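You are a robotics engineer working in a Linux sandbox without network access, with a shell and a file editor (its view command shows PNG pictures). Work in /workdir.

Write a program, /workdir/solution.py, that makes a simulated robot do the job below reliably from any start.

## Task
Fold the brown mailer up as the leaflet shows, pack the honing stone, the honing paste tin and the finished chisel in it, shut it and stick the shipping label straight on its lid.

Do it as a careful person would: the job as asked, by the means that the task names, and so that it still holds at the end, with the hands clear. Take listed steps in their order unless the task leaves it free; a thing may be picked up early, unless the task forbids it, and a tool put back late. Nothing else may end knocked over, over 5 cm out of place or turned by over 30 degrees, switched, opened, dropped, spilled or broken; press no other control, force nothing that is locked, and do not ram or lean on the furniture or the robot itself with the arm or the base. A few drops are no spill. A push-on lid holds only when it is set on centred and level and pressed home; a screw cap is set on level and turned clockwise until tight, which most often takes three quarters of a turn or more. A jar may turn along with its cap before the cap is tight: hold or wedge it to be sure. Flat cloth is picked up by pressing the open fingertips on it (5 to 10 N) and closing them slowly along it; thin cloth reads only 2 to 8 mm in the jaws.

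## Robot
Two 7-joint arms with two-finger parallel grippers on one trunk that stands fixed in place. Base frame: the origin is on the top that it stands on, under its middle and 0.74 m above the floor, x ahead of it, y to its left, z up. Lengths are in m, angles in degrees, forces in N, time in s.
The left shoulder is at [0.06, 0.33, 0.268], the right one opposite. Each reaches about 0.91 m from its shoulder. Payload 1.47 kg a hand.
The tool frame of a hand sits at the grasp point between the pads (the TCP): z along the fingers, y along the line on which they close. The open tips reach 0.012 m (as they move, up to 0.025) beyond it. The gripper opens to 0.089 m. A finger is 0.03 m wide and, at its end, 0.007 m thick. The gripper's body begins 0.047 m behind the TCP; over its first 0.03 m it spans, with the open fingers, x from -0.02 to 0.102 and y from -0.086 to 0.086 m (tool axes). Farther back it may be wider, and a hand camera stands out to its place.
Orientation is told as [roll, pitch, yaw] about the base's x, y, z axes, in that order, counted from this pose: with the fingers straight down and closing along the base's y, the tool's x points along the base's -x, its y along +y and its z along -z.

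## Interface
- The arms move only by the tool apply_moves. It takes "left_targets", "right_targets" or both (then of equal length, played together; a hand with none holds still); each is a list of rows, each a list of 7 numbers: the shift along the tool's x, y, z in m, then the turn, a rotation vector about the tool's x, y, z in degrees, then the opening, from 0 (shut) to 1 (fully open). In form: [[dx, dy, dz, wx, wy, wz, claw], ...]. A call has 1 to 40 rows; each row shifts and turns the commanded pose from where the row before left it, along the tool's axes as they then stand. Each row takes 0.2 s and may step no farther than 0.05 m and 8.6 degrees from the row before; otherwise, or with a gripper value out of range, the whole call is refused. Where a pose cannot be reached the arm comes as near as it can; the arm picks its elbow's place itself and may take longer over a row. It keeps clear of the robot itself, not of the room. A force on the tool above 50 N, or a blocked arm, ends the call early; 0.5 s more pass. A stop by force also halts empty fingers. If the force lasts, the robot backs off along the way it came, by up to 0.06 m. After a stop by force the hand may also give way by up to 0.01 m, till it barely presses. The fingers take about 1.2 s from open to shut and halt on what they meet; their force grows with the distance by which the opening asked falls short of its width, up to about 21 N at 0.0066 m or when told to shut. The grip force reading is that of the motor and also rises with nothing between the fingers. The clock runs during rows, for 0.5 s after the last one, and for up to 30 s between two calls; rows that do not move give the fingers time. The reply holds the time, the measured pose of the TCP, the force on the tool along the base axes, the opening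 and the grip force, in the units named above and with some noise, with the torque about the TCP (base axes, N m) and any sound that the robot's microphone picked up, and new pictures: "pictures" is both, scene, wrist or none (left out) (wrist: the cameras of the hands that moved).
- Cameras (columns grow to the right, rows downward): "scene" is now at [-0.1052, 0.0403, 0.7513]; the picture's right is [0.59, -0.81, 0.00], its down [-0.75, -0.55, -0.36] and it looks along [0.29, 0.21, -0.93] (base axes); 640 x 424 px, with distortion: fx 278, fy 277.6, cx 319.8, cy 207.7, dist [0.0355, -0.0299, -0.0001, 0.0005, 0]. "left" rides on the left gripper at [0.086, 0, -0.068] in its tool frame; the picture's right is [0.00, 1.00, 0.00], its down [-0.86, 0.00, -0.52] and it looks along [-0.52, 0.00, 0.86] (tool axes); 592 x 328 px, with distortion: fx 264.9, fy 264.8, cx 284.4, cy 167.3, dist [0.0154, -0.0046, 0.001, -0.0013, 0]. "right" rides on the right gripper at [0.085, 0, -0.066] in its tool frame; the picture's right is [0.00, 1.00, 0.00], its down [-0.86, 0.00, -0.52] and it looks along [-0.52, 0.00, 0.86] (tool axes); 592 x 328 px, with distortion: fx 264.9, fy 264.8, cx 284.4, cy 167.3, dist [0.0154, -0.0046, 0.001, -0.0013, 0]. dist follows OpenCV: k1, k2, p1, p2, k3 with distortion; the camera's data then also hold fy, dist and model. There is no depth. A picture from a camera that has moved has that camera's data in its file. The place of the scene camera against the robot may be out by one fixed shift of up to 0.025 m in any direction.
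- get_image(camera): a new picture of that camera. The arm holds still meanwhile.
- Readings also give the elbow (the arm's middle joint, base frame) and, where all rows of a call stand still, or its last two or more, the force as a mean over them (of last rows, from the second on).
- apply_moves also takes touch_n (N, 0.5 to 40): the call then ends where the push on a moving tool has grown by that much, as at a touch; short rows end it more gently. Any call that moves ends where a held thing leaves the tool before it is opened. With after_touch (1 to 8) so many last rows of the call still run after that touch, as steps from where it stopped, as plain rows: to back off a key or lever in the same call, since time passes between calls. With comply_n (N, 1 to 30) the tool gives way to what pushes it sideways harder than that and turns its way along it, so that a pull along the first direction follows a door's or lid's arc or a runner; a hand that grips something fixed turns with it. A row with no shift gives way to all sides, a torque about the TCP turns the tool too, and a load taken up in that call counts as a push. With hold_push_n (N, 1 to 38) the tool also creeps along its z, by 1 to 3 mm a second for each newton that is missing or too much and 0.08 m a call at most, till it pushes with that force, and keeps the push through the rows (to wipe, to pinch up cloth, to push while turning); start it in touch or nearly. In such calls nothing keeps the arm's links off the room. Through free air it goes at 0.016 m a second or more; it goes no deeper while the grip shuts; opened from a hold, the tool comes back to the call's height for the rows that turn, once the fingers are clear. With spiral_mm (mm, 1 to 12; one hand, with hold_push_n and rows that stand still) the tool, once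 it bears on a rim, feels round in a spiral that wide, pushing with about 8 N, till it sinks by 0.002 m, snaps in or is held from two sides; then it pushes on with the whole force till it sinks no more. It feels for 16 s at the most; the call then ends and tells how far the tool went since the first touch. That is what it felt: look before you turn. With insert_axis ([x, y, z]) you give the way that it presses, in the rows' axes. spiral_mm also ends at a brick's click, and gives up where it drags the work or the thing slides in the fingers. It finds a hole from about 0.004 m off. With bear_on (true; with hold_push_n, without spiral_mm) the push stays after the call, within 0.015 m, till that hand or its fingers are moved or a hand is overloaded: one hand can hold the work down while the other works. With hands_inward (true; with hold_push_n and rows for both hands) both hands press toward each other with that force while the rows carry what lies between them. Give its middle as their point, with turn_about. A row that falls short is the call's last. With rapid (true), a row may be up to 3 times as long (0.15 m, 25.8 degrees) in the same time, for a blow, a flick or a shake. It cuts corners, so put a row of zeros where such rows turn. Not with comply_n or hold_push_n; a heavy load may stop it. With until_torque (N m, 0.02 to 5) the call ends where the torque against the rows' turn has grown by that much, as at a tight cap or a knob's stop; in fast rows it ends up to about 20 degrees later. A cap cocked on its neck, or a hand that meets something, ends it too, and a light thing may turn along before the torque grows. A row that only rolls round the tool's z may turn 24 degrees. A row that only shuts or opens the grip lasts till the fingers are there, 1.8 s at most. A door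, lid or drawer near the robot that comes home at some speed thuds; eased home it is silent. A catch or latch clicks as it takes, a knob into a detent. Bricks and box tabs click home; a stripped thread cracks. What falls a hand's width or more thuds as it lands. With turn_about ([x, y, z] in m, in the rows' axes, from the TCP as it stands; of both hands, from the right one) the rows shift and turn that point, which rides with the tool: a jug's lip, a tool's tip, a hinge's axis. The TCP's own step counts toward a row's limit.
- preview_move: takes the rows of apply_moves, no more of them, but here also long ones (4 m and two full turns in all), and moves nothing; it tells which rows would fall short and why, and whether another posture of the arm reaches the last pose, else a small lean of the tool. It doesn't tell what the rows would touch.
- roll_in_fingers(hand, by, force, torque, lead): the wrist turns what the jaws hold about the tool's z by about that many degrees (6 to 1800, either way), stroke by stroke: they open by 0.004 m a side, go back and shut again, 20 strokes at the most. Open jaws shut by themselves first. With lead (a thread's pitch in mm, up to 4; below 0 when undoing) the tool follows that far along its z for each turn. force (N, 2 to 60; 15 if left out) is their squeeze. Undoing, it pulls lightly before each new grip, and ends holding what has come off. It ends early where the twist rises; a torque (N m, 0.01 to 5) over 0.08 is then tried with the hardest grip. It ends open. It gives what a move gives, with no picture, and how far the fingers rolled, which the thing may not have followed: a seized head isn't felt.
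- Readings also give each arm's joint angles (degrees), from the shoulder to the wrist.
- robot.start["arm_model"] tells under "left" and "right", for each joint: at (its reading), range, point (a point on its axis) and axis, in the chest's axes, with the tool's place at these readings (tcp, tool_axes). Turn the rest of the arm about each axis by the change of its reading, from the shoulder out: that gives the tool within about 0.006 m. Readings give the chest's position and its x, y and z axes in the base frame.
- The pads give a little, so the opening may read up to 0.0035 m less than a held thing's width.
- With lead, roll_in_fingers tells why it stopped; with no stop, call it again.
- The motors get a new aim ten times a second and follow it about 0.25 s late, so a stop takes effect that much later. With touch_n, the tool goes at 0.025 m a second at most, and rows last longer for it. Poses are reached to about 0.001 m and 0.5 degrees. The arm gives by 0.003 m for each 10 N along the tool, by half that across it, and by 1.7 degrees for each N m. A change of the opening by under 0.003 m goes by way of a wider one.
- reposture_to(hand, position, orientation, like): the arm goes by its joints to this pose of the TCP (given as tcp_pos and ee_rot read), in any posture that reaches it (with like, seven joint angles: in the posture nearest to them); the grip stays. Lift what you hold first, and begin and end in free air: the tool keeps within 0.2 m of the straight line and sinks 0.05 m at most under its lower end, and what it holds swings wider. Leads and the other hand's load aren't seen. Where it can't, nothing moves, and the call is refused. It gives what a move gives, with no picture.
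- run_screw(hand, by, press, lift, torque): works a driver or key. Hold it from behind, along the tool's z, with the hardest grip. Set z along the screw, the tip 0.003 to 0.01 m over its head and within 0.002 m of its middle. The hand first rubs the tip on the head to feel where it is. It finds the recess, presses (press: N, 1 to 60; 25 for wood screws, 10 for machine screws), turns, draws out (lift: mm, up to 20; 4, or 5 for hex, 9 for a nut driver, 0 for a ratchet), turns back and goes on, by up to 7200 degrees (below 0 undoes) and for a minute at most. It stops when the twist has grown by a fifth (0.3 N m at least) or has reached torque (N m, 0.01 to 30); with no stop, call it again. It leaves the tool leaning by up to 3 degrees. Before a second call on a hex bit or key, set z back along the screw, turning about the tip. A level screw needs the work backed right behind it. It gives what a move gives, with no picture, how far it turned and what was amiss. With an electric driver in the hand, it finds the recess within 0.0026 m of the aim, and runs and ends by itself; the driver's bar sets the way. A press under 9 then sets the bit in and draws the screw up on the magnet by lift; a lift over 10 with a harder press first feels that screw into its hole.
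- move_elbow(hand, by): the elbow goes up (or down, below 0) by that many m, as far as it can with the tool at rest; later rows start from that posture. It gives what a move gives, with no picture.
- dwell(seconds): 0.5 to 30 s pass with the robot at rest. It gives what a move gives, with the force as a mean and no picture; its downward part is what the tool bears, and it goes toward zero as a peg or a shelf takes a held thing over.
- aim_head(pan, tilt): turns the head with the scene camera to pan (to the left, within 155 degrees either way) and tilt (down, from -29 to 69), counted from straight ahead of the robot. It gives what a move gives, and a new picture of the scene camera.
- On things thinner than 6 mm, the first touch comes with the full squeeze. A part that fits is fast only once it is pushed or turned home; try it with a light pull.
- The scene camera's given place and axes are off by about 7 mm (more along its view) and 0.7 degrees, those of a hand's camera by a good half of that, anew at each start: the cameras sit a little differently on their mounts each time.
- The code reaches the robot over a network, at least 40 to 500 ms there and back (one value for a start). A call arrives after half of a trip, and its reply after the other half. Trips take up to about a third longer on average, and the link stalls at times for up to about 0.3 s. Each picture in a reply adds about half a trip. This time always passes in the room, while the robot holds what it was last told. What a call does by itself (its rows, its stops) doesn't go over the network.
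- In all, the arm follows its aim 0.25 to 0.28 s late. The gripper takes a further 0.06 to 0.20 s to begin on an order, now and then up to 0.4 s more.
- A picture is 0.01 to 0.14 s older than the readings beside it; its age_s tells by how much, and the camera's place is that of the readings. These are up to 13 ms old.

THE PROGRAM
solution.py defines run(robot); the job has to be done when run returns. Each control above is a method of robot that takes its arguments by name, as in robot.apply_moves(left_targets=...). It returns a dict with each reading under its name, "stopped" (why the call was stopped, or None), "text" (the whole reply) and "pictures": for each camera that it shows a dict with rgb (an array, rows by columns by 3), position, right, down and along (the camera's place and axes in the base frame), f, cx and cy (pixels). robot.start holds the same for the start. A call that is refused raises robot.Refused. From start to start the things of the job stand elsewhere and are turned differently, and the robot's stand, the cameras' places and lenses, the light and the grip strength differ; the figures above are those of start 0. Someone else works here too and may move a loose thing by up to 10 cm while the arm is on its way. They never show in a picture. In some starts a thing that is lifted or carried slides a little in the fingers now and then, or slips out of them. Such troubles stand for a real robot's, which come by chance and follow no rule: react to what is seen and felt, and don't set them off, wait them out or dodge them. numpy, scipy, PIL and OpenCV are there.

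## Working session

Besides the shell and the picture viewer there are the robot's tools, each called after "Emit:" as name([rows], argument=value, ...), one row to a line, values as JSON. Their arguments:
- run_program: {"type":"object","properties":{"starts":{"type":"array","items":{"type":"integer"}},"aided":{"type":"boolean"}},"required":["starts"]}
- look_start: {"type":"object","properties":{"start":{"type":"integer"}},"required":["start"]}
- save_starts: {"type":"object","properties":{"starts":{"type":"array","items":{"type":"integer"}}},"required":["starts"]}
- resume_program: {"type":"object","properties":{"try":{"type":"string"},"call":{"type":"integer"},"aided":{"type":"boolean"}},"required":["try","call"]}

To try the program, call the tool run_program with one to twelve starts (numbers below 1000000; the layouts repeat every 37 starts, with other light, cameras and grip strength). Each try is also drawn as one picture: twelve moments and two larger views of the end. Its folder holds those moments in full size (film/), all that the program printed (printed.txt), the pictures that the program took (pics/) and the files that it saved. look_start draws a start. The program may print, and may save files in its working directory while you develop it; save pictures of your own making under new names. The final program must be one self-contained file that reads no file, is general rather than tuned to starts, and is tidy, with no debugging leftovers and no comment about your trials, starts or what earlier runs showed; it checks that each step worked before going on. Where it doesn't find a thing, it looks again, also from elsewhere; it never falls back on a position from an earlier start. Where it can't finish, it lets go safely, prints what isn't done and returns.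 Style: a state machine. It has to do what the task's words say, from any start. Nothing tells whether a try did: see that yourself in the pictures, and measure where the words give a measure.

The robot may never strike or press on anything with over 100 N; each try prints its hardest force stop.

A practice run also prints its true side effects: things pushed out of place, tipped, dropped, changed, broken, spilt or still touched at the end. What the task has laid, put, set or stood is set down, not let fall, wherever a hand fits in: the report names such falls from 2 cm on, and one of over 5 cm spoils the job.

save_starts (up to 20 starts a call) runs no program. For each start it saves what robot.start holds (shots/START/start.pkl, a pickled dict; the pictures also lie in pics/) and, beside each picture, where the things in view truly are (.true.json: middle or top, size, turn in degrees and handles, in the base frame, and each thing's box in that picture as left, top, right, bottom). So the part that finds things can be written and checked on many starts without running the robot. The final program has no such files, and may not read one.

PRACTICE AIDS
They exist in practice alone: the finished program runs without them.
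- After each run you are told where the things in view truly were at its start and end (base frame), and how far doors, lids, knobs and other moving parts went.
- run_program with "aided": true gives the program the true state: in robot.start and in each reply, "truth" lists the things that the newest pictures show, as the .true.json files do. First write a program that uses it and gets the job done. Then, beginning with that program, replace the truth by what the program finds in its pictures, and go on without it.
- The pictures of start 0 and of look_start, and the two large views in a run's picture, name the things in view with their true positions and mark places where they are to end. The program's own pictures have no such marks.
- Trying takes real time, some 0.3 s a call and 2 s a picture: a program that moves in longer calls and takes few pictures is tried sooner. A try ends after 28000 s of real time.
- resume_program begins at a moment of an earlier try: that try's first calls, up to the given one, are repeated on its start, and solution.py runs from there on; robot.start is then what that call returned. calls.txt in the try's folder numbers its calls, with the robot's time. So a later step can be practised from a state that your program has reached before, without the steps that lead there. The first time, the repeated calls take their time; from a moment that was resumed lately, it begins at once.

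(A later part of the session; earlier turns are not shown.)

```bash
cd /workdir; cat src/g_pack.py src/h_label.py src/i_seeing.py src/k_job.py
```

```text
# ---------------------------------------------------------------- packing and shutting

STONE, TIN, CHISEL = ITEMS = "honing stone", "honing paste tin", "finished chisel"
SIZES = {STONE: (0.1, 0.028, 0.017), TIN: (0.051, 0.051, 0.018), CHISEL: (0.17, 0.024, 0.02)}
BERTHS = {STONE: (0.004, -0.044), TIN: (-0.031, 0.032), CHISEL: (0.008, 0.0)}       # where their middles are set down
HANDLE = 0.025                      # from the chisel's middle back to where its handle is held
TIP_HEIGHT = 0.007                  # of the fingertips over the foot of what they hold


class Item:
    """One of the things to pack: the middle of its foot, and the heading of its length (the chisel's blade)."""

    def __init__(self, name, centre, facing):
        self.name, self.centre, self.facing = name, vec(*centre), facing
        self.along, (self.length, self.width, self.height) = level(facing), SIZES[name]

    def points(self):
        rim = [self.width / 2 * level(a) for a in range(0, 360, 45)] if self.name == TIN else [
            x * self.length * self.along + y * self.width * np.cross(UP, self.along)
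            for x in np.linspace(-0.5, 0.5, 9) for y in (-0.5, 0.5)]
        return self.centre + rim + self.height * UP

    def grip(self, camera, lean, spare=0.0):
        """A hand on it, with its camera toward that heading and leaning that way."""
        spot = self.centre - HANDLE * self.along * (self.name == CHISEL) - 0.008 * sin(lean) * level(camera)
        tip = spot + max(TIP_HEIGHT, 0.004 + 0.015 * sin(abs(lean))) * UP
        place, axes, snug = tip_at(tip, tool_axes(level(camera), level(camera), lean), self.width / SPAN)
        return place, axes, snug + spare

    def cameras(self):
        return range(0, 360, 30) if self.name == TIN else (self.facing, self.facing + 180)


def crossing(hand, item):
    """The cost of reaching over to the other arm's side."""
    return 0.7 * max(0, -side_of(hand) * item.centre[1])


def berthed(box, name, facing):
    return Item(name, box.at(*BERTHS[name], CARD), box.facing + facing)


class Packing:
    """Puts the three things into the tray and shuts the lid."""

    def grip_costs(self, hand, waypoints, name, others=()):
        """How awkward each of these grips on that item is, among the rest."""
        about = self.rig.surroundings(self.feeder_points(), column(*SHOULDER[other(hand)][:2], 0.12, 0.45), *others)
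        costs = np.min([self.awkwardness(hand, waypoints, about, 0.01, swivel)[0] + 0.002 * abs(swivel) for swivel in (0, 25, -25)], 0)
        rest = spatial.cKDTree(np.vstack([item.points() for item in self.items.values() if item.name != name]))
        fingers = hand_points(waypoints[0][2])[::3]
        return costs + [40 * max(0, 0.005 - rest.query(place + fingers @ axes.T)[0].min()) for place, axes, _ in waypoints]

    def plan_packing(self, item):
        """The ways to take an item straight to its berth, the best first: cost, hand, both grips and the berth."""
        box, lean, options = self.box, 10 * (item.name == TIN), []
        for camera in item.cameras():
            for facing in (90, -90) if item.name == STONE else (90,):
                goal = berthed(box, item.name, facing)
                laid = box.facing if item.name == TIN else goal.facing + camera - item.facing
                options.append((item.grip(camera, lean, 0.28), goal.grip(laid, lean, 0.1), goal))
        plans = []
        for hand in HANDS:
            costs = self.grip_costs(hand, [option[0] for option in options], item.name, [box.points()])
            costs += self.awkwardness(hand, [option[1] for option in options], spatial.cKDTree(TRUNK), 0.004)[0]
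            plans += [(cost + crossing(hand, item), hand, *option) for cost, option in zip(costs, options)]
        return sorted((plan for plan in plans if plan[0] < 0.5 + 0.3 * self.tries["pack", item.name]), key=lambda plan: plan[0])

    def plan_shifting(self, item):
        """The same for taking it to a place where it is out of the way and easy to take up again."""
        options = [(camera, lean) for camera in item.cameras() for lean in (0, 15, -15, 28, -30, -45)]
        depots, trunk, plans = self.depots(item), self.rig.surroundings(), []
        if not depots:
            raise Failed("there is no free place for the " + item.name)
        again = np.min([self.awkwardness(hand, [depot.grip(depot.facing + way, 0, 0.28) for depot in depots], trunk, 0.02)[0]
                        + [crossing(hand, depot) for depot in depots] for hand in HANDS for way in (0, 180)], axis=0)
        for hand in HANDS:
            costs = self.grip_costs(hand, [item.grip(*option, 0.28) for option in options], item.name, [self.standing_points()])
            costs += [0.004 * abs(lean) + crossing(hand, item) for _, lean in options]
            for choice in np.argsort(costs)[:2]:
                camera, lean = options[choice]
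                laid = [depot.grip(depot.facing + camera - item.facing, lean, 0.15) for depot in depots]
                total = costs[choice] + again + self.awkwardness(hand, laid, trunk, 0.02)[0]
                total += [0.3 * np.linalg.norm(depot.centre - item.centre) + crossing(hand, depot) for depot in depots]
                plans.append((total.min(), hand, item.grip(camera, lean, 0.28), laid[total.argmin()], depots[total.argmin()]))
        return sorted(plans, key=lambda plan: plan[0])

    def hover(self, plans):
        """Brings a hand over an item by the first of these plans that has a free way, and gives that plan."""
        for plan in plans[:4]:
            _, hand, grip, *_ = plan
            self.stand_by(other(hand))
            try:
                self.reach(hand, "air", [moved(grip, 0.045 * UP), grip], back=0.03)
                return plan
            except NoWay:
                continue
        raise NoWay("no hand gets at an item")

    def take(self, name, planner):
        """Takes an item up, following it if it is moved meanwhile. Gives the hand, and where hand and item are to go."""
        rig = self.rig
        for _ in range(5):
            item = self.items[name]
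            _, hand, (place, axes, grip), laid, goal = self.hover(planner(item))
            seen = self.find(name, hand)
            if np.linalg.norm(seen.points() - item.points(), axis=1).max() > 0.012 and name != TIN or \
                    np.linalg.norm(seen.centre - item.centre) > 0.012:
                continue
            shift, swing = seen.centre - item.centre, turn(UP, (name != TIN) * wrap(seen.facing - item.facing, 180))
            place, axes = turned((place + shift, axes), seen.centre, swing)
            rig.move(hand, [(place + 0.024 * UP, axes)])
            if not rig.move(hand, [(place,)], step=0.005, touch_n=4):
                self.engage(hand, name, grip, 0.05)
                rig.set_grip(hand, 0)
                if abs(rig.width(hand) - item.width) < 0.007:
                    rig.load[hand] = (seen.points() - seen.height / 2 * UP - place) @ axes
                    del self.items[name]
                    self.note_obstacles()
                    rig.shift(hand, 0.035 * UP, carrying=True)
                    return hand, laid, goal
            self.let_go(hand)
            self.find(name, hand)
        raise Failed("the " + name + " could not be taken up")

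    def set_down(self, hand, waypoint, goal):
        rig, (place, _, grip) = self.rig, waypoint
        rig.move(hand, [(place + 0.014 * UP,)], step=0.03, carrying=True)
        rig.move(hand, [(place - 0.004 * UP,)], step=0.004, touch_n=3, carrying=True)
        rig.set_grip(hand, grip)
        rig.load[hand] = np.zeros((0, 3))
        self.engage(hand, "air", back=0.02)
        rig.shift(hand, 0.04 * UP, step=0.02)
        self.items[goal.name] = goal

    def shift_aside(self, name):
        hand, laid, goal = self.take(name, self.plan_shifting)
        self.go(hand, (laid[0] + 0.035 * UP, laid[1], 0), [laid], carrying=True)
        self.set_down(hand, laid, goal)
        self.find(name, hand)

    def pack(self, name):
        rig = self.rig
        self.bring("finish")
        self.stand_by(*self.busy)
        try:
            hand, (place, axes, grip), goal = self.take(name, self.plan_packing)
        except NoWay:
            return self.shift_aside(name)
        forward = (0.04 - BERTHS[name][0]) * self.box.x
        self.go(hand, (place + forward + 0.085 * UP, axes, 0), [(place,)], carrying=True)
        rig.move(hand, [(place + 0.08 * UP,)], step=0.03, carrying=True)
        self.set_down(hand, (place, axes, grip), goal)
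        rig.move(hand, [(place + forward + 0.08 * UP,)])
        self.find(name, hand)
        self.look()

    def push_stone_back(self):
        """Makes room for the chisel."""
        rig, box = self.rig, self.box
        hand = next(iter(self.busy), near_hand(box.centre[1]))
        y, axes = box.local(self.items[STONE].centre)[1] + 0.004, tool_axes(box.x)
        self.stand_by(other(hand))
        self.reach(hand, "air", [tip_at(box.at(x, y, z), axes, 0.3) for x, z in ((0.039, 0.09), (-0.014, 0.01))], back=0.02)
        rig.move(hand, [tip_at(box.at(0.039, y, 0.03), axes, 0.3)])
        rig.move(hand, [tip_at(box.at(x, y, 0.01), axes, 0.3) for x in (0.039, -0.014)], step=0.012)
        rig.move(hand, [tip_at(box.at(x, y, z), axes, 0.3) for x, z in ((-0.005, 0.012), (0.035, 0.09))])
        self.items[STONE] = Item(STONE, box.at(-0.043, y - 0.004, CARD), box.facing + 90)
        self.find(STONE, hand)

    def shut(self):
        """One fingertip leads the tuck down behind the front wall; the other comes to bear on the lid and takes it home."""
        self.bring("finish")
        rig, side = self.rig, self.places["finish"][1]
        hand, stop = near_hand(side), near_hand(-side)
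        self.stand_by(hand, stop)
        box = self.look()
        way = lowering_path(box, side)
        self.reach(hand, "tuck", [*way, on_lid(box, side, 0, 12, 0.65)])
        rig.move(hand, way, step=0.025)
        box = self.look({"back": 86, "lid": 38, "tuck": 77})
        self.reach(stop, "back wall", [backstop(box, -side, 0.02), backstop(box, -side, 0)], back=0.08)
        rig.move(stop, [backstop(box, -side, 0)], step=0.006)
        box = self.look().folded({"back": 90})
        way = tuck_path(box, side, [(58, 80, 14), (43, 99, 21), (31, 109, 30), (20, 103, 28)], 16)
        rig.move(hand, way[1:11], step=0.02)
        if rig.move(hand, way[11:], step=0.01, touch_n=15):
            raise Failed("the tuck met the front wall")
        rig.move(hand, [on_lid(box, side, *at) for at in keyframes([(20, 28, 0.47), (18, 18, 0.65), (10, 14, 0.65)], 7)], step=0.01)
        rig.move(hand, [on_lid(box, side, -4, 12, 0.65)], step=0.004, touch_n=14)
        self.let_go(hand)
        rig.move(stop, [backstop(box, -side, 0.015)])
        self.let_go(stop)
        self.box = box.folded(SHUT)
        self.note_obstacles()
        self.stand_by(hand, stop)
        self.look({name: SHUT[name] for name in ("back", "lid", "tuck")})


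# ---------------------------------------------------------------- the label

LABEL, LABEL_HEIGHT = 0.1, 0.075
BEND = LABEL / 6                    # from the label's middle to where its gripped end bends
BITE = 0.0183                       # from there to the fingertips
CORNER = 0.042                      # from its middle line to the fingers' middle
LABEL_SPOT = (-0.003, 0.025)        # where its middle belongs on the lid
LID_TOP = 0.0645


def on_label(label, side, pitch, roll=0.0, grip=0.0, out=0.0):
    """The hand of that side at a corner of the label's free end. The label is given by its middle and heading."""
    centre, ahead = label[0], level(label[1])
    aside = side * np.cross(UP, ahead)
    tip = centre + BEND * ahead + CORNER * aside + arc(ahead, pitch, BITE + out) + 0.0008 * UP
    return turned(tip_at(tip, tool_axes(aside, ahead, 90 - pitch), grip), centre + BEND * aside, turn(side * ahead, roll))


def laying_path(box, side):
    """The label's far edge meets the lid first; then the rest is lowered on to it."""
    edge = box.at(LABEL_SPOT[0] - LABEL / 2, LABEL_SPOT[1] + side * CORNER, LID_TOP + 0.001)
    return [tip_at(edge + arc(box.x, chord, reach), tool_axes(side * box.y, box.x, 90 - pitch), 0) for chord, pitch, reach in
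            keyframes([(76, 70, 0.085), (55, 58, 0.085), (32, 48, 0.0842), (8.3, 40, 0.0816)], 16)]


def on_laid_label(box, side):
    """The hand of that side, as it keeps the label down while the other one lets go."""
    return tip_at(box.at(LABEL_SPOT[0] - 0.017, LABEL_SPOT[1] + 0.005 * side, LID_TOP),
                  tool_axes(side * box.y, side * box.y - 0.6 * box.x, 15), 0)


class Labelling:
    """Takes the label off its feeder and sticks it on the lid."""

    def take_label(self):
        """Peels it from one corner."""
        rig, side = self.rig, self.label_side
        hand = near_hand(side)
        self.stand_by(other(hand))
        self.let_go(hand)
        self.go(hand, view(self.label[0], self.label[1], 0.2, 45))
        label = self.find_label(hand)
        place, axes, grip = on_label(label, side, 5, grip=0.2, out=0.035)
        self.reach(hand, "label", [(place + 0.025 * UP + 0.01 * level(label[1]), axes, grip), on_label(label, side, 22, 18)], 0.2)
        rig.move(hand, [(place - 0.003 * UP,), on_label(label, side, 5, grip=0.2)], step=0.015)
        rig.set_grip(hand, 0)
        rig.move(hand, [on_label(label, side, *at) for at in ((12, 4), (18, 10), (22, 18))] + STILL, swing=3)
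        place, axes, _ = on_label(label, side, 25)
        if rig.move(hand, [(place + 0.025 * UP, axes)], step=0.004, touch_n=8):
            raise Failed("the label would not peel")
        rig.move(hand, [(place + 0.12 * UP, on_label(label, side, 45)[1])], step=0.02)
        rig.load[hand] = np.array([(x, 0, z) for x in (-0.08, -0.04, 0) for z in (0.06, 0.1)])

    def stick_label(self):
        rig, side = self.rig, self.label_side
        hand, helper = near_hand(side), near_hand(-side)
        self.take_label()
        box = self.look()
        way = laying_path(box, side)
        self.go(hand, moved(way[0], 0.03 * UP), way)
        self.find_label(hand)
        rig.move(hand, way[:1] + STILL * 2, step=0.005)
        rig.move(hand, way[1:], step=0.008)
        rig.load[hand] = np.zeros((0, 3))
        self.hold_down(helper, "label", on_laid_label(box, -side), 12)
        rig.set_grip(hand, 0.08)
        rig.shift(hand, 0.032 * box.x + 0.008 * UP, step=0.004)
        rig.shift(hand, 0.04 * box.x + 0.06 * UP)
        self.let_go(helper)
        self.stand_by(hand)
        self.find_label(hand)
        self.label_state = "laid"

    def press_label(self):
        """Dabs it all over, so that no part of it can be pushed into a fold."""
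        rig, box = self.rig, self.box
        hand = near_hand(-self.label_side)
        self.stand_by(other(hand))
        axes, rows = tool_axes(box.x), (-1, 0, 1)
        spots = [self.label[0] * vec(1, 1, 0) + LABEL / 3 * (row * box.x + place * (1 - 2 * (row % 2)) * box.y) + LID_TOP * UP
                 for row in rows for place in rows]
        self.reach(hand, "label", [tip_at(spot + 0.02 * UP, axes, 0) for spot in spots])
        for spot in spots:
            rig.move(hand, [(rig.aim[hand][0] + 0.012 * UP,), tip_at(spot + 0.007 * UP, axes, 0)])
            rig.shift(hand, -0.017 * UP, step=0.003, touch_n=9)
        self.let_go(hand)
        self.stand_by(hand)
        self.label_state = "pressed"
        self.find_label(hand)
        self.look()
class Seeing:
    MOST_TRIES = 2
    def begin(self, name): pass


# ---------------------------------------------------------------- the job

class Job(Handling, Seeing, Room, Folding, Packing, Labelling):
    """A state machine: what the cameras show of the mailer and the things decides the next step."""

    def __init__(self, robot):
        self.rig = Rig(robot)
        self.busy, self.items, self.places, self.costs, self.tries = {}, {}, {}, {}, {}
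        self.box = self.label = self.feeder = self.table = None
        self.label_state = "on its feeder"

    def stages_left(self):
        """The stages from the one that is due on. What is folded tells how far the work has come."""
        folds, stages = self.box.folds, list(STAGES)
        ears = {side: min(folds["front ear", side], folds["back ear", side]) >= EAR_SET for side in SIDES}
        if all(self.is_rolled(side) for side in SIDES):
            done = [True] * 5 + [folds["wing", 1] >= WING_SET, folds["wing", -1] >= WING_SET, folds["tuck"] >= 38]
        elif any(self.is_rolled(side) for side in SIDES):
            done = [True] * 4
        else:
            done = [folds["back"] >= 18, folds["front"] > 78 and folds["back"] > 45, ears[1], ears[-1]]
        return stages[-1:] if folds["lid"] >= 80 else stages[(done + [False]).index(False):]

    def is_packed(self, name):
        return (np.abs(self.box.local(self.items[name].centre)[:2]) < (0.055, 0.095)).all()

    def next_step(self):
        """The step that is due, with its arguments, or None when the job is done."""
        if not self.places:
            return (self.survey,)
        folds, stages = self.box.folds, self.stages_left()
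        if len(stages) > 1 and not any(self.holds(hand, "side wall") for hand in HANDS):
            name = self.in_the_way(stages)
            if name:
                return self.shift_aside, name
        stage = stages[0]
        if stage == "lift":
            return (self.raise_front_wall if folds["front"] < 35 else self.start_back_wall,)
        if stage == "walls":
            return (self.crease_front_wall if folds["front"] <= 78 else self.raise_back_wall,)
        if stage == "sides":
            first = self.places[stage][1]
            return self.fold_side, -first if self.is_rolled(first) else first
        if stage == "tuck":
            return (self.fold_tuck,)
        if stage != "finish":
            return self.fold_ears if stage[0] == "ears" else self.fold_wing, stage[1]
        if folds["lid"] < 80:
            for name in ITEMS:
                if not self.is_packed(name):
                    blocked = name == CHISEL and self.box.local(self.items[STONE].centre)[0] > -0.034
                    return (self.push_stone_back,) if blocked else (self.pack, name)
            return (self.shut,)
        return {"on its feeder": (self.stick_label,), "laid": (self.press_label,), "pressed": None}[self.label_state]

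    def run(self):
        while step := self.next_step():
            name = (step[0].__name__, *step[1:])
            self.tries[name] = self.tries.get(name, 0) + 1
            if self.tries[name] > self.MOST_TRIES:
                print("not done:", *name)
                break
            try:
                self.begin(name)
                step[0](*step[1:])
            except Failed as trouble:
                print("trouble:", trouble)
                self.recover()
        self.stand_by(*HANDS)

    def recover(self):
        self.let_go(*reversed(self.busy))
        self.stand_by(*HANDS)
        self.look()
```

```bash
cd /workdir; cat dev.py tools/fake.py
```

```text
"""dev harness: loads src/*.py into one namespace, adds logging + truth"""
import sys, glob, time, pickle, os
for f in sorted(glob.glob('/workdir/src/*.py')): exec(compile(open(f).read(),f,'exec'),globals())
np.set_printoptions(precision=4,suppress=True,linewidth=220)
TRUTH={};REC=[]
class Spy:
    def __init__(s,robot):
        s._r=robot;REC.append(('start',{},{a:b for a,b in robot.start.items() if a not in('pictures','truth','text')}));s.start=robot.start;s.Refused=robot.Refused;s.n=0;s.take(robot.start);s.quiet=False
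    def take(s,rep):
        for t in rep.get('truth') or []: TRUTH[t['name'].replace('brown mailer ','')]=t
    def __getattr__(s,name):
        f=getattr(s._r,name)
        def g(**k):
            s.n+=1;rep=f(**k);s.take(rep);REC.append((name,k,{a:b for a,b in rep.items() if a not in('pictures','truth','text')}));pickle.dump(REC,open('rec.pkl','wb'))
            fr=sys._getframe(1);names=[]
            while fr:
                if fr.f_code.co_name not in('call','play','together','move','shift','run','<lambda>','<module>','g') and ('/workdir' in fr.f_code.co_filename or 'solution' in fr.f_code.co_filename): names.append(f'{fr.f_code.co_name}:{fr.f_lineno}')
                fr=fr.f_back
            hs=[h for h in HANDS if h+'_targets' in k or k.get('hand')==h or np.linalg.norm(rep.get(h+'_wrist_force',0))>2.5]
            extra=[l for l in rep['text'].split('\n') if not l.startswith(('left_','right_','time_s','chest','head','left joints','right joints','truth'))]
            ex=' | '.join(extra).replace("the force on the tool changed by as much as was asked; the commanded pose now lies on the row's line, as far along as the tool got",'touch')[:230]
            o=f"#{s.n} {rep.get('time_s',0):.0f}s {'<'.join(names[:2])} {name if name!='apply_moves' else ''}"
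            for h in hs: o+=f" {h[0]}{np.round(np.array(rep[h+'_tcp_pos'])*1e3,1)} F={rep[h+'_wrist_force']} w={rep[h+'_gripper_width']*1e3:.1f}"+(f" T={rep[h+'_ft_torque']} q={np.round(rep[h+'_joint angles']).astype(int)}" if VERB[0] else '')+(f" ELBOW{rep[h+'_elbow'][2]:.2f}" if rep[h+'_elbow'][2]<0.3 else '')
            if rep.get('truth'):
                T=rep['truth'];o+=' '+str({SHORT(t['name']):t['now'] for t in T if 'now' in t and abs(t['now'])>0.9})+str([(t['centre'],t['yaw'],t['tilt']) for t in T if t['name']=='brown mailer'])
            print(o,ex);return rep
        return g
VERB=[0]
def SHORT(n): return n.replace('brown mailer ','').replace('right ','+').replace('left ','-').replace(' wall','')
def log(): sys.stdout=open('log.txt','w',buffering=1)
def true_box():
    t=TRUTH['brown mailer'];R=turn(UP,t['yaw']-90);return vec(t['centre'][0],t['centre'][1],0),R[:,0],R[:,1]
def start_no(): return int(os.getcwd().split('start')[-1].split('_')[0].split('/')[0])
def ang(n): return TRUTH[n]['now']
TNAME={'front':'front wall','back':'back wall','lid':'lid','tuck':'tuck flap'}
for _s,_n in((1,'right'),(-1,'left')):
    for _k,_v in(('front ear','front ear'),('back ear','back ear'),('outer','outer wall'),('top','wall top'),('inner','inner wall'),('wing','lid wing')): TNAME[_k,_s]=_n+' '+_v
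def true_mailer(things,old=None):
    T={t['name'].replace('brown mailer ',''):t for t in things}
    b=T.get('brown mailer')
    folds=dict(old.folds) if old else {}
    for k,v in TNAME.items():
        if v in T: folds[k]=T[v]['now']
    if b is None and old is None: return None
    x0=[*b['centre'][:2],b['yaw']-90] if b else [*old.centre[:2],old.facing]
    def res(p):
        m=Mailer(p[:2],p[2],folds);o=[(p[0]-x0[0])*(1 if b else .01),(p[1]-x0[1])*(1 if b else .01),(p[2]-x0[2])*(.001 if b else 1e-5)]
        for k,v in TNAME.items():
            if v in T:
                R,sh=m.frame(PANELS[k][0]);out=R@PANELS[k][2];d=vec(*T[v]['pivot'])-(R@PANELS[k][1]+sh)
                if PANELS[k][0]=='base' or k[0] in('top','inner'): o+=list(d[:2])
                else: ax=np.cross(out,R[:,2]);o+=list((d-ax*(d@ax))[:2]*0.5)
        return o
    p=optimize.least_squares(res,x0,x_scale=[.001,.001,.3]).x
    return Mailer(p[:2],p[2],folds)
EDGE=[.405,.432,.48,.489,.426,.399,.372,.48,.354,.474,.489,.387,.435,.48,.381,.372,.435,.354,.399,.351,.411,.387,.381,.489,.432,.375,.36,.432,.369,.423,.441,.429,.351,.471,.432,.408,.42]
YMIN=[.72-.005*v for v in (226,255,277,213,232,305,305,228,242,274,265,262,226,305,305,228,305,232,270,320,300,320,230,305,305,305,232,262,222,305,262,222,305,228,228,262,228)]
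def table_of(n): n%=37;return vec(EDGE[n],YMIN[n]+.01,YMIN[n]+1.2)
def item_of(t): return Item(t['name'],(t['centre'][0],t['centre'][1],max(0,t['centre'][2]-SIZES[t['name']][2]/2-.0005)),t['yaw'])
class Saving:
    def begin(s,name):
        n=s.rig.robot.n+getattr(s,'n0',0);print('STEP',name,'after call',n)
        d={k:v for k,v in s.__dict__.items() if k not in('rig',)};d['_rig']=(s.rig.aim,s.rig.grip,s.rig.loaded,s.rig.load,{k:v for k,v in s.rig.reply.items() if k!='pictures'})
        d['tries']={**s.tries,name:s.tries[name]-1};d['n0']=n
        try: os.makedirs('states',exist_ok=True);pickle.dump(d,open(f'states/{n}.pkl','wb'))
        except Exception as e: print('nosave',e)
    @classmethod
    def load(c,robot,run,n):
        s=c.__new__(c);d=pickle.load(open(f'/workdir/runs/{run}/states/{n}.pkl','rb'));rg=d.pop('_rig');robot.start={**rg[4],**robot.start}
        s.__dict__.update(d);s.rig=Rig(robot);s.rig.edge=s.table[0] if s.table is not None else .5;s.rig.aim,s.rig.grip,s.rig.loaded,s.rig.load=rg[:4]
        if s.box: s.note_obstacles()
        return s
class Aided(Saving,Job):
    """uses the truth; takes the pictures that the real program will have"""
    MOST_TRIES=3
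    def snap(s,*cams):
        for c in cams:
            rep=s.rig.call('get_image',camera=c);things=rep['truth'];s.box=true_mailer(things,s.box)
            for t in things:
                if t['name'] in ITEMS and (t['name'] in s.items or not s.places): s.items[t['name']]=item_of(t)
                if t['name']=='shipping label':
                    s.label=(vec(*t['centre']),t['yaw']-90);s.label_truth=t
                    if not s.places: s.feeder=s.label
            SHOTS.append((s.rig.robot.n,c,{k:v for k,v in s.rig.reply.items() if k not in('pictures','truth','text')},things,getattr(s,'note',None)))
        pickle.dump(SHOTS,open('shots.pkl','wb'))
    def look(s,expected=None):
        s.note=('look',s.box.centre,s.box.facing,s.box.folds,expected,dict(s.busy))
        if expected: s.box=s.box.folded(expected)
        s.snap('scene',*HANDS);s.note_obstacles();return s.box
    def find(s,name,hand):
        s.note=('find',name,hand);s.snap(hand,'scene',other(hand));s.note_obstacles();return s.items[name]
    def find_label(s,hand):
        s.note=('label',hand);s.snap(hand,'scene',other(hand));t=s.label_truth
        print('   label',(s.box.local(vec(*t['centre']))*1e3).round(0),t['yaw']-90-s.box.facing,t['tilt'],t['foot_top_z']);return s.label
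    def survey(s):
        rig=s.rig;s.table=table_of(start_no());rig.edge=s.table[0];s.box=true_mailer(rig.robot.start['truth'])
        rig.call('aim_head',pan=0,tilt=69)
        rig.keep_off(np.array([(x,y,.09) for x in np.arange(0,.5,.04) for y in np.arange(-.8,.8,.04)]))
        s.note=('survey',)
        for hand in sorted(HANDS,key=lambda h:-side_of(h)*rig.pose(h)[0][1]):
            rig.travel(hand,parked(hand));s.snap(hand)
        s.snap('scene')
        for hand in HANDS:
            k=side_of(hand);c=s.box.at(-.04,0)
            for b,d,sl in ((-25,.36,40),(100,.36,25),(40,.3,25)):
                try: rig.travel(hand,view(c,b*k,d,sl));s.snap(hand)
                except Failed as e: print('view',e)
            s.go(hand,parked(hand))
        s.stand_by(*HANDS)
        s.look();t=time.process_time();s.plan_places();print('PLAN',round(time.process_time()-t,1),s.front_side,s.base_lean,s.label_side,plan_text(s))
SHOTS=[]
def plan_text(s): return ' '.join(f"{k[:2] if isinstance(k,str) else k[0][0]}({v[0].centre[0]:.2f},{v[0].centre[1]:.2f},{v[0].facing:.0f},s{v[1]},{s.costs[k]:.2f})" for k,v in s.places.items())
for _c in (Mailer,Item,Rig,Arm): _c.__module__='dev'
"""kinematic stand-in for the robot: checks routes and plans on all layouts"""
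import sys;sys.path.insert(0,'/workdir');sys.path.insert(0,'/workdir/tools')
import os;os.environ['OMP_NUM_THREADS']='1';os.environ['OPENBLAS_NUM_THREADS']='1'
from dev import *
import json,traceback
def truth(s):
    T={}
    for f in sorted(glob.glob(f'/workdir/shots/{s}/pics/*.true.json')):
        d=json.load(open(f))
        for t in (d if isinstance(d,list) else d.get('things',d)): T[t['name']]=t
    T.setdefault(TIN,dict(name=TIN,centre=(.3,-.55,.009),yaw=0));T.setdefault(CHISEL,dict(name=CHISEL,centre=(.3,-.55,.009),yaw=0))
    return T
LAB={1:(.15,.5,0),2:(.1,.55,10),7:(.2,.55,-10),8:(.08,.52,0),34:(.1,.55,20)}
class Fake:
    def __init__(s,n):
        s.start=pickle.load(open(f'/workdir/shots/{n}/start.pkl','rb'));s.arm={h:Arm(h,s.start) for h in HANDS};s.q={h:np.radians(s.start[h+'_joint angles']) for h in HANDS}
        s.cmd={h:tuple(a[0] for a in s.arm[h].chain(s.q[h][None])[:2]) for h in HANDS};s.w={h:.089 for h in HANDS};s.t=0;s.n=0;s.start={**s.start,**s.rep(),'pictures':None};s.worst=[1,1]
    def rep(s,stopped=None):
        r={'stopped':stopped,'text':''};s.n+=1
        for h in HANDS:
            p,R=s.cmd[h];r.update({h+'_tcp_pos':p,h+'_ee_rot':Rotation.from_matrix(R@HOME_AXES.T).as_euler('xyz',degrees=True),h+'_gripper_width':s.w[h],h+'_wrist_force':[0,0,0],h+'_joint angles':np.degrees(s.q[h])})
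        return r
    def apply_moves(s,**k):
        names=[];fr=sys._getframe(1);L={}
        while fr: names.append(fr.f_code.co_name);L[names[-1]]=fr.f_locals;fr=fr.f_back
        part=1;stop=None
        if 'touch_n' in k:
            if 'press' in names: part=.6
            elif 'pry' in names: part=.8 if 'floor' not in L['pry'] else 0.01
            elif 'set_down' in names or 'press_label' in names: part=.7
        for h in HANDS:
            rows=k.get(h+'_targets')
            if not rows: continue
            s.t+=.2*len(rows)*(1 if 'touch_n' not in k else 1.5)/(2 if len(k.get(other(h)+'_targets',[])) else 1)+.8
            if part<1: rows=rows[:int(len(rows)*part)];stop='changed by as much as was asked'
            P=[];p,R=s.cmd[h]
            for r in rows:
                assert np.linalg.norm(r[:3])<=.05 and np.linalg.norm(r[3:6])<=8.6 and 0<=r[6]<=1,(r,names)
                p=p+R@r[:3];R=R@Rotation.from_rotvec(np.radians(r[3:6])).as_matrix();P.append((p,R));s.w[h]=max(r[6]*SPAN,.003)
                if r[6]==0 and 'take' in names: s.w[h]=SIZES[L['take']['name']][1]
            if P: s.q[h]=s.arm[h].follow(s.q[h][None],P)[0][0,-1];s.cmd[h]=P[-1]
        return s.rep(stop)
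    Refused=KeyError
    def move_elbow(s,hand,by):
        q=s.arm[hand].natural(s.cmd[hand][0][None],s.cmd[hand][1][None])[0][0];print('   elbow',np.degrees(s.q[hand]).round(),np.degrees(q).round());s.q[hand]=q;s.t+=2;return s.rep()
    def reposture_to(s,hand,position,orientation,like):
        q=np.radians(like);s.t+=.6+np.abs(np.degrees(q-s.q[hand])).max()/45;s.q[hand]=q;s.cmd[hand]=(vec(*position),Rotation.from_euler('xyz',orientation,degrees=True).as_matrix()@HOME_AXES);s.swings=getattr(s,'swings',0)+1;return s.rep()
Fake.__module__="fake"
class Dry(Job):
    MOST_TRIES=3
    def begin(s,name):
        s.steps.append(name);s.tries[name]-=1;pickle.dump(s,open(f'/tmp/fake_{s.n}.pkl','wb'));s.tries[name]+=1
    def look(s,expected=None):
        if expected: s.box=s.box.folded(expected)
        s.note_obstacles();return s.box
    def find(s,name,hand): s.note_obstacles();return s.items[name]
    def find_label(s,hand):
        if s.label_state!='on its feeder' or len(s.rig.load[hand]): s.label=(s.box.at(*LABEL_SPOT,LID_TOP),s.box.facing)
        return s.label
    def recover(s):
        print('   ',s.n,s.steps[-1],[f.name+':'+str(f.lineno) for f in traceback.extract_tb(sys.exc_info()[2])][1:4],getattr(s.rig,'why',''));raise SystemExit
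    def survey(s):
        T=truth(s.n);rig=s.rig;s.table=table_of(s.n);rig.edge=s.table[0];b=T['brown mailer'];s.box=Mailer(b['centre'],b['yaw']-90);s.items={k:item_of(T[k]) for k in ITEMS}
        t=T.get('shipping label');s.label=s.feeder=(vec(*t['centre']),t['yaw']-90) if t else (vec(*LAB[s.n][:2],.075),LAB[s.n][2])
        rig.keep_off(np.array([(x,y,.09) for x in np.arange(0,.5,.04) for y in np.arange(-.8,.8,.04)]))
        for hand in sorted(HANDS,key=lambda h:-side_of(h)*rig.pose(h)[0][1]): rig.travel(hand,parked(hand))
        for hand in HANDS:
            k=side_of(hand);c=s.box.at(-.04,0)
            for b,d,sl in ((-25,.36,40),(100,.36,25),(40,.3,25)):
                try: rig.travel(hand,view(c,b*k,d,sl))
                except Failed as e: print('view',s.n,hand,b)
            s.go(hand,parked(hand))
        s.stand_by(*HANDS)
        t=time.process_time();import hashlib;key='/tmp/plan_%d_%s.pkl'%(s.n,hashlib.md5((open('/workdir/src/f_room.py').read()+open('/workdir/src/c_paths.py').read()+open('/workdir/src/ab_arm.py').read()).encode()).hexdigest())
        if os.path.exists(key): s.__dict__.update(pickle.load(open(key,'rb')))
        else: s.plan_places();pickle.dump({k:getattr(s,k) for k in 'places costs zones feeder_tree label_side front_side base_lean'.split()},open(key,'wb'))
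        if '-q' not in sys.argv: print(s.n,f'{time.process_time()-t:.0f}s',s.front_side,s.base_lean,s.label_side,plan_text(s),flush=True)
        if '-p' in sys.argv: raise SystemExit
def one(n):
    f=Fake(n);j=Dry(f);j.n=n;j.steps=[];t=time.process_time()
    if '-r' in sys.argv: j=pickle.load(open(f'/tmp/fake_{n}.pkl','rb'));f=j.rig.robot
    try: j.run();print('    ok',n,f'{f.t:.0f}s robot, {time.process_time()-t:.0f}s cpu, swings',getattr(f,'swings',0),[x[1][-5:] for x in j.steps if x[0]=='shift_aside'],flush=True)
    except SystemExit: sys.stdout.flush()
    except Exception: print(n,traceback.format_exc()[-900:],flush=True)
Dry.__module__='fake';sys.modules['fake']=sys.modules[__name__]
if __name__=='__main__':
    import multiprocessing as mp
    ns=[int(a) for a in sys.argv[1:] if a[0]!='-'] or range(37)
    with mp.Pool(2) as p: p.map(one,ns,1)
```

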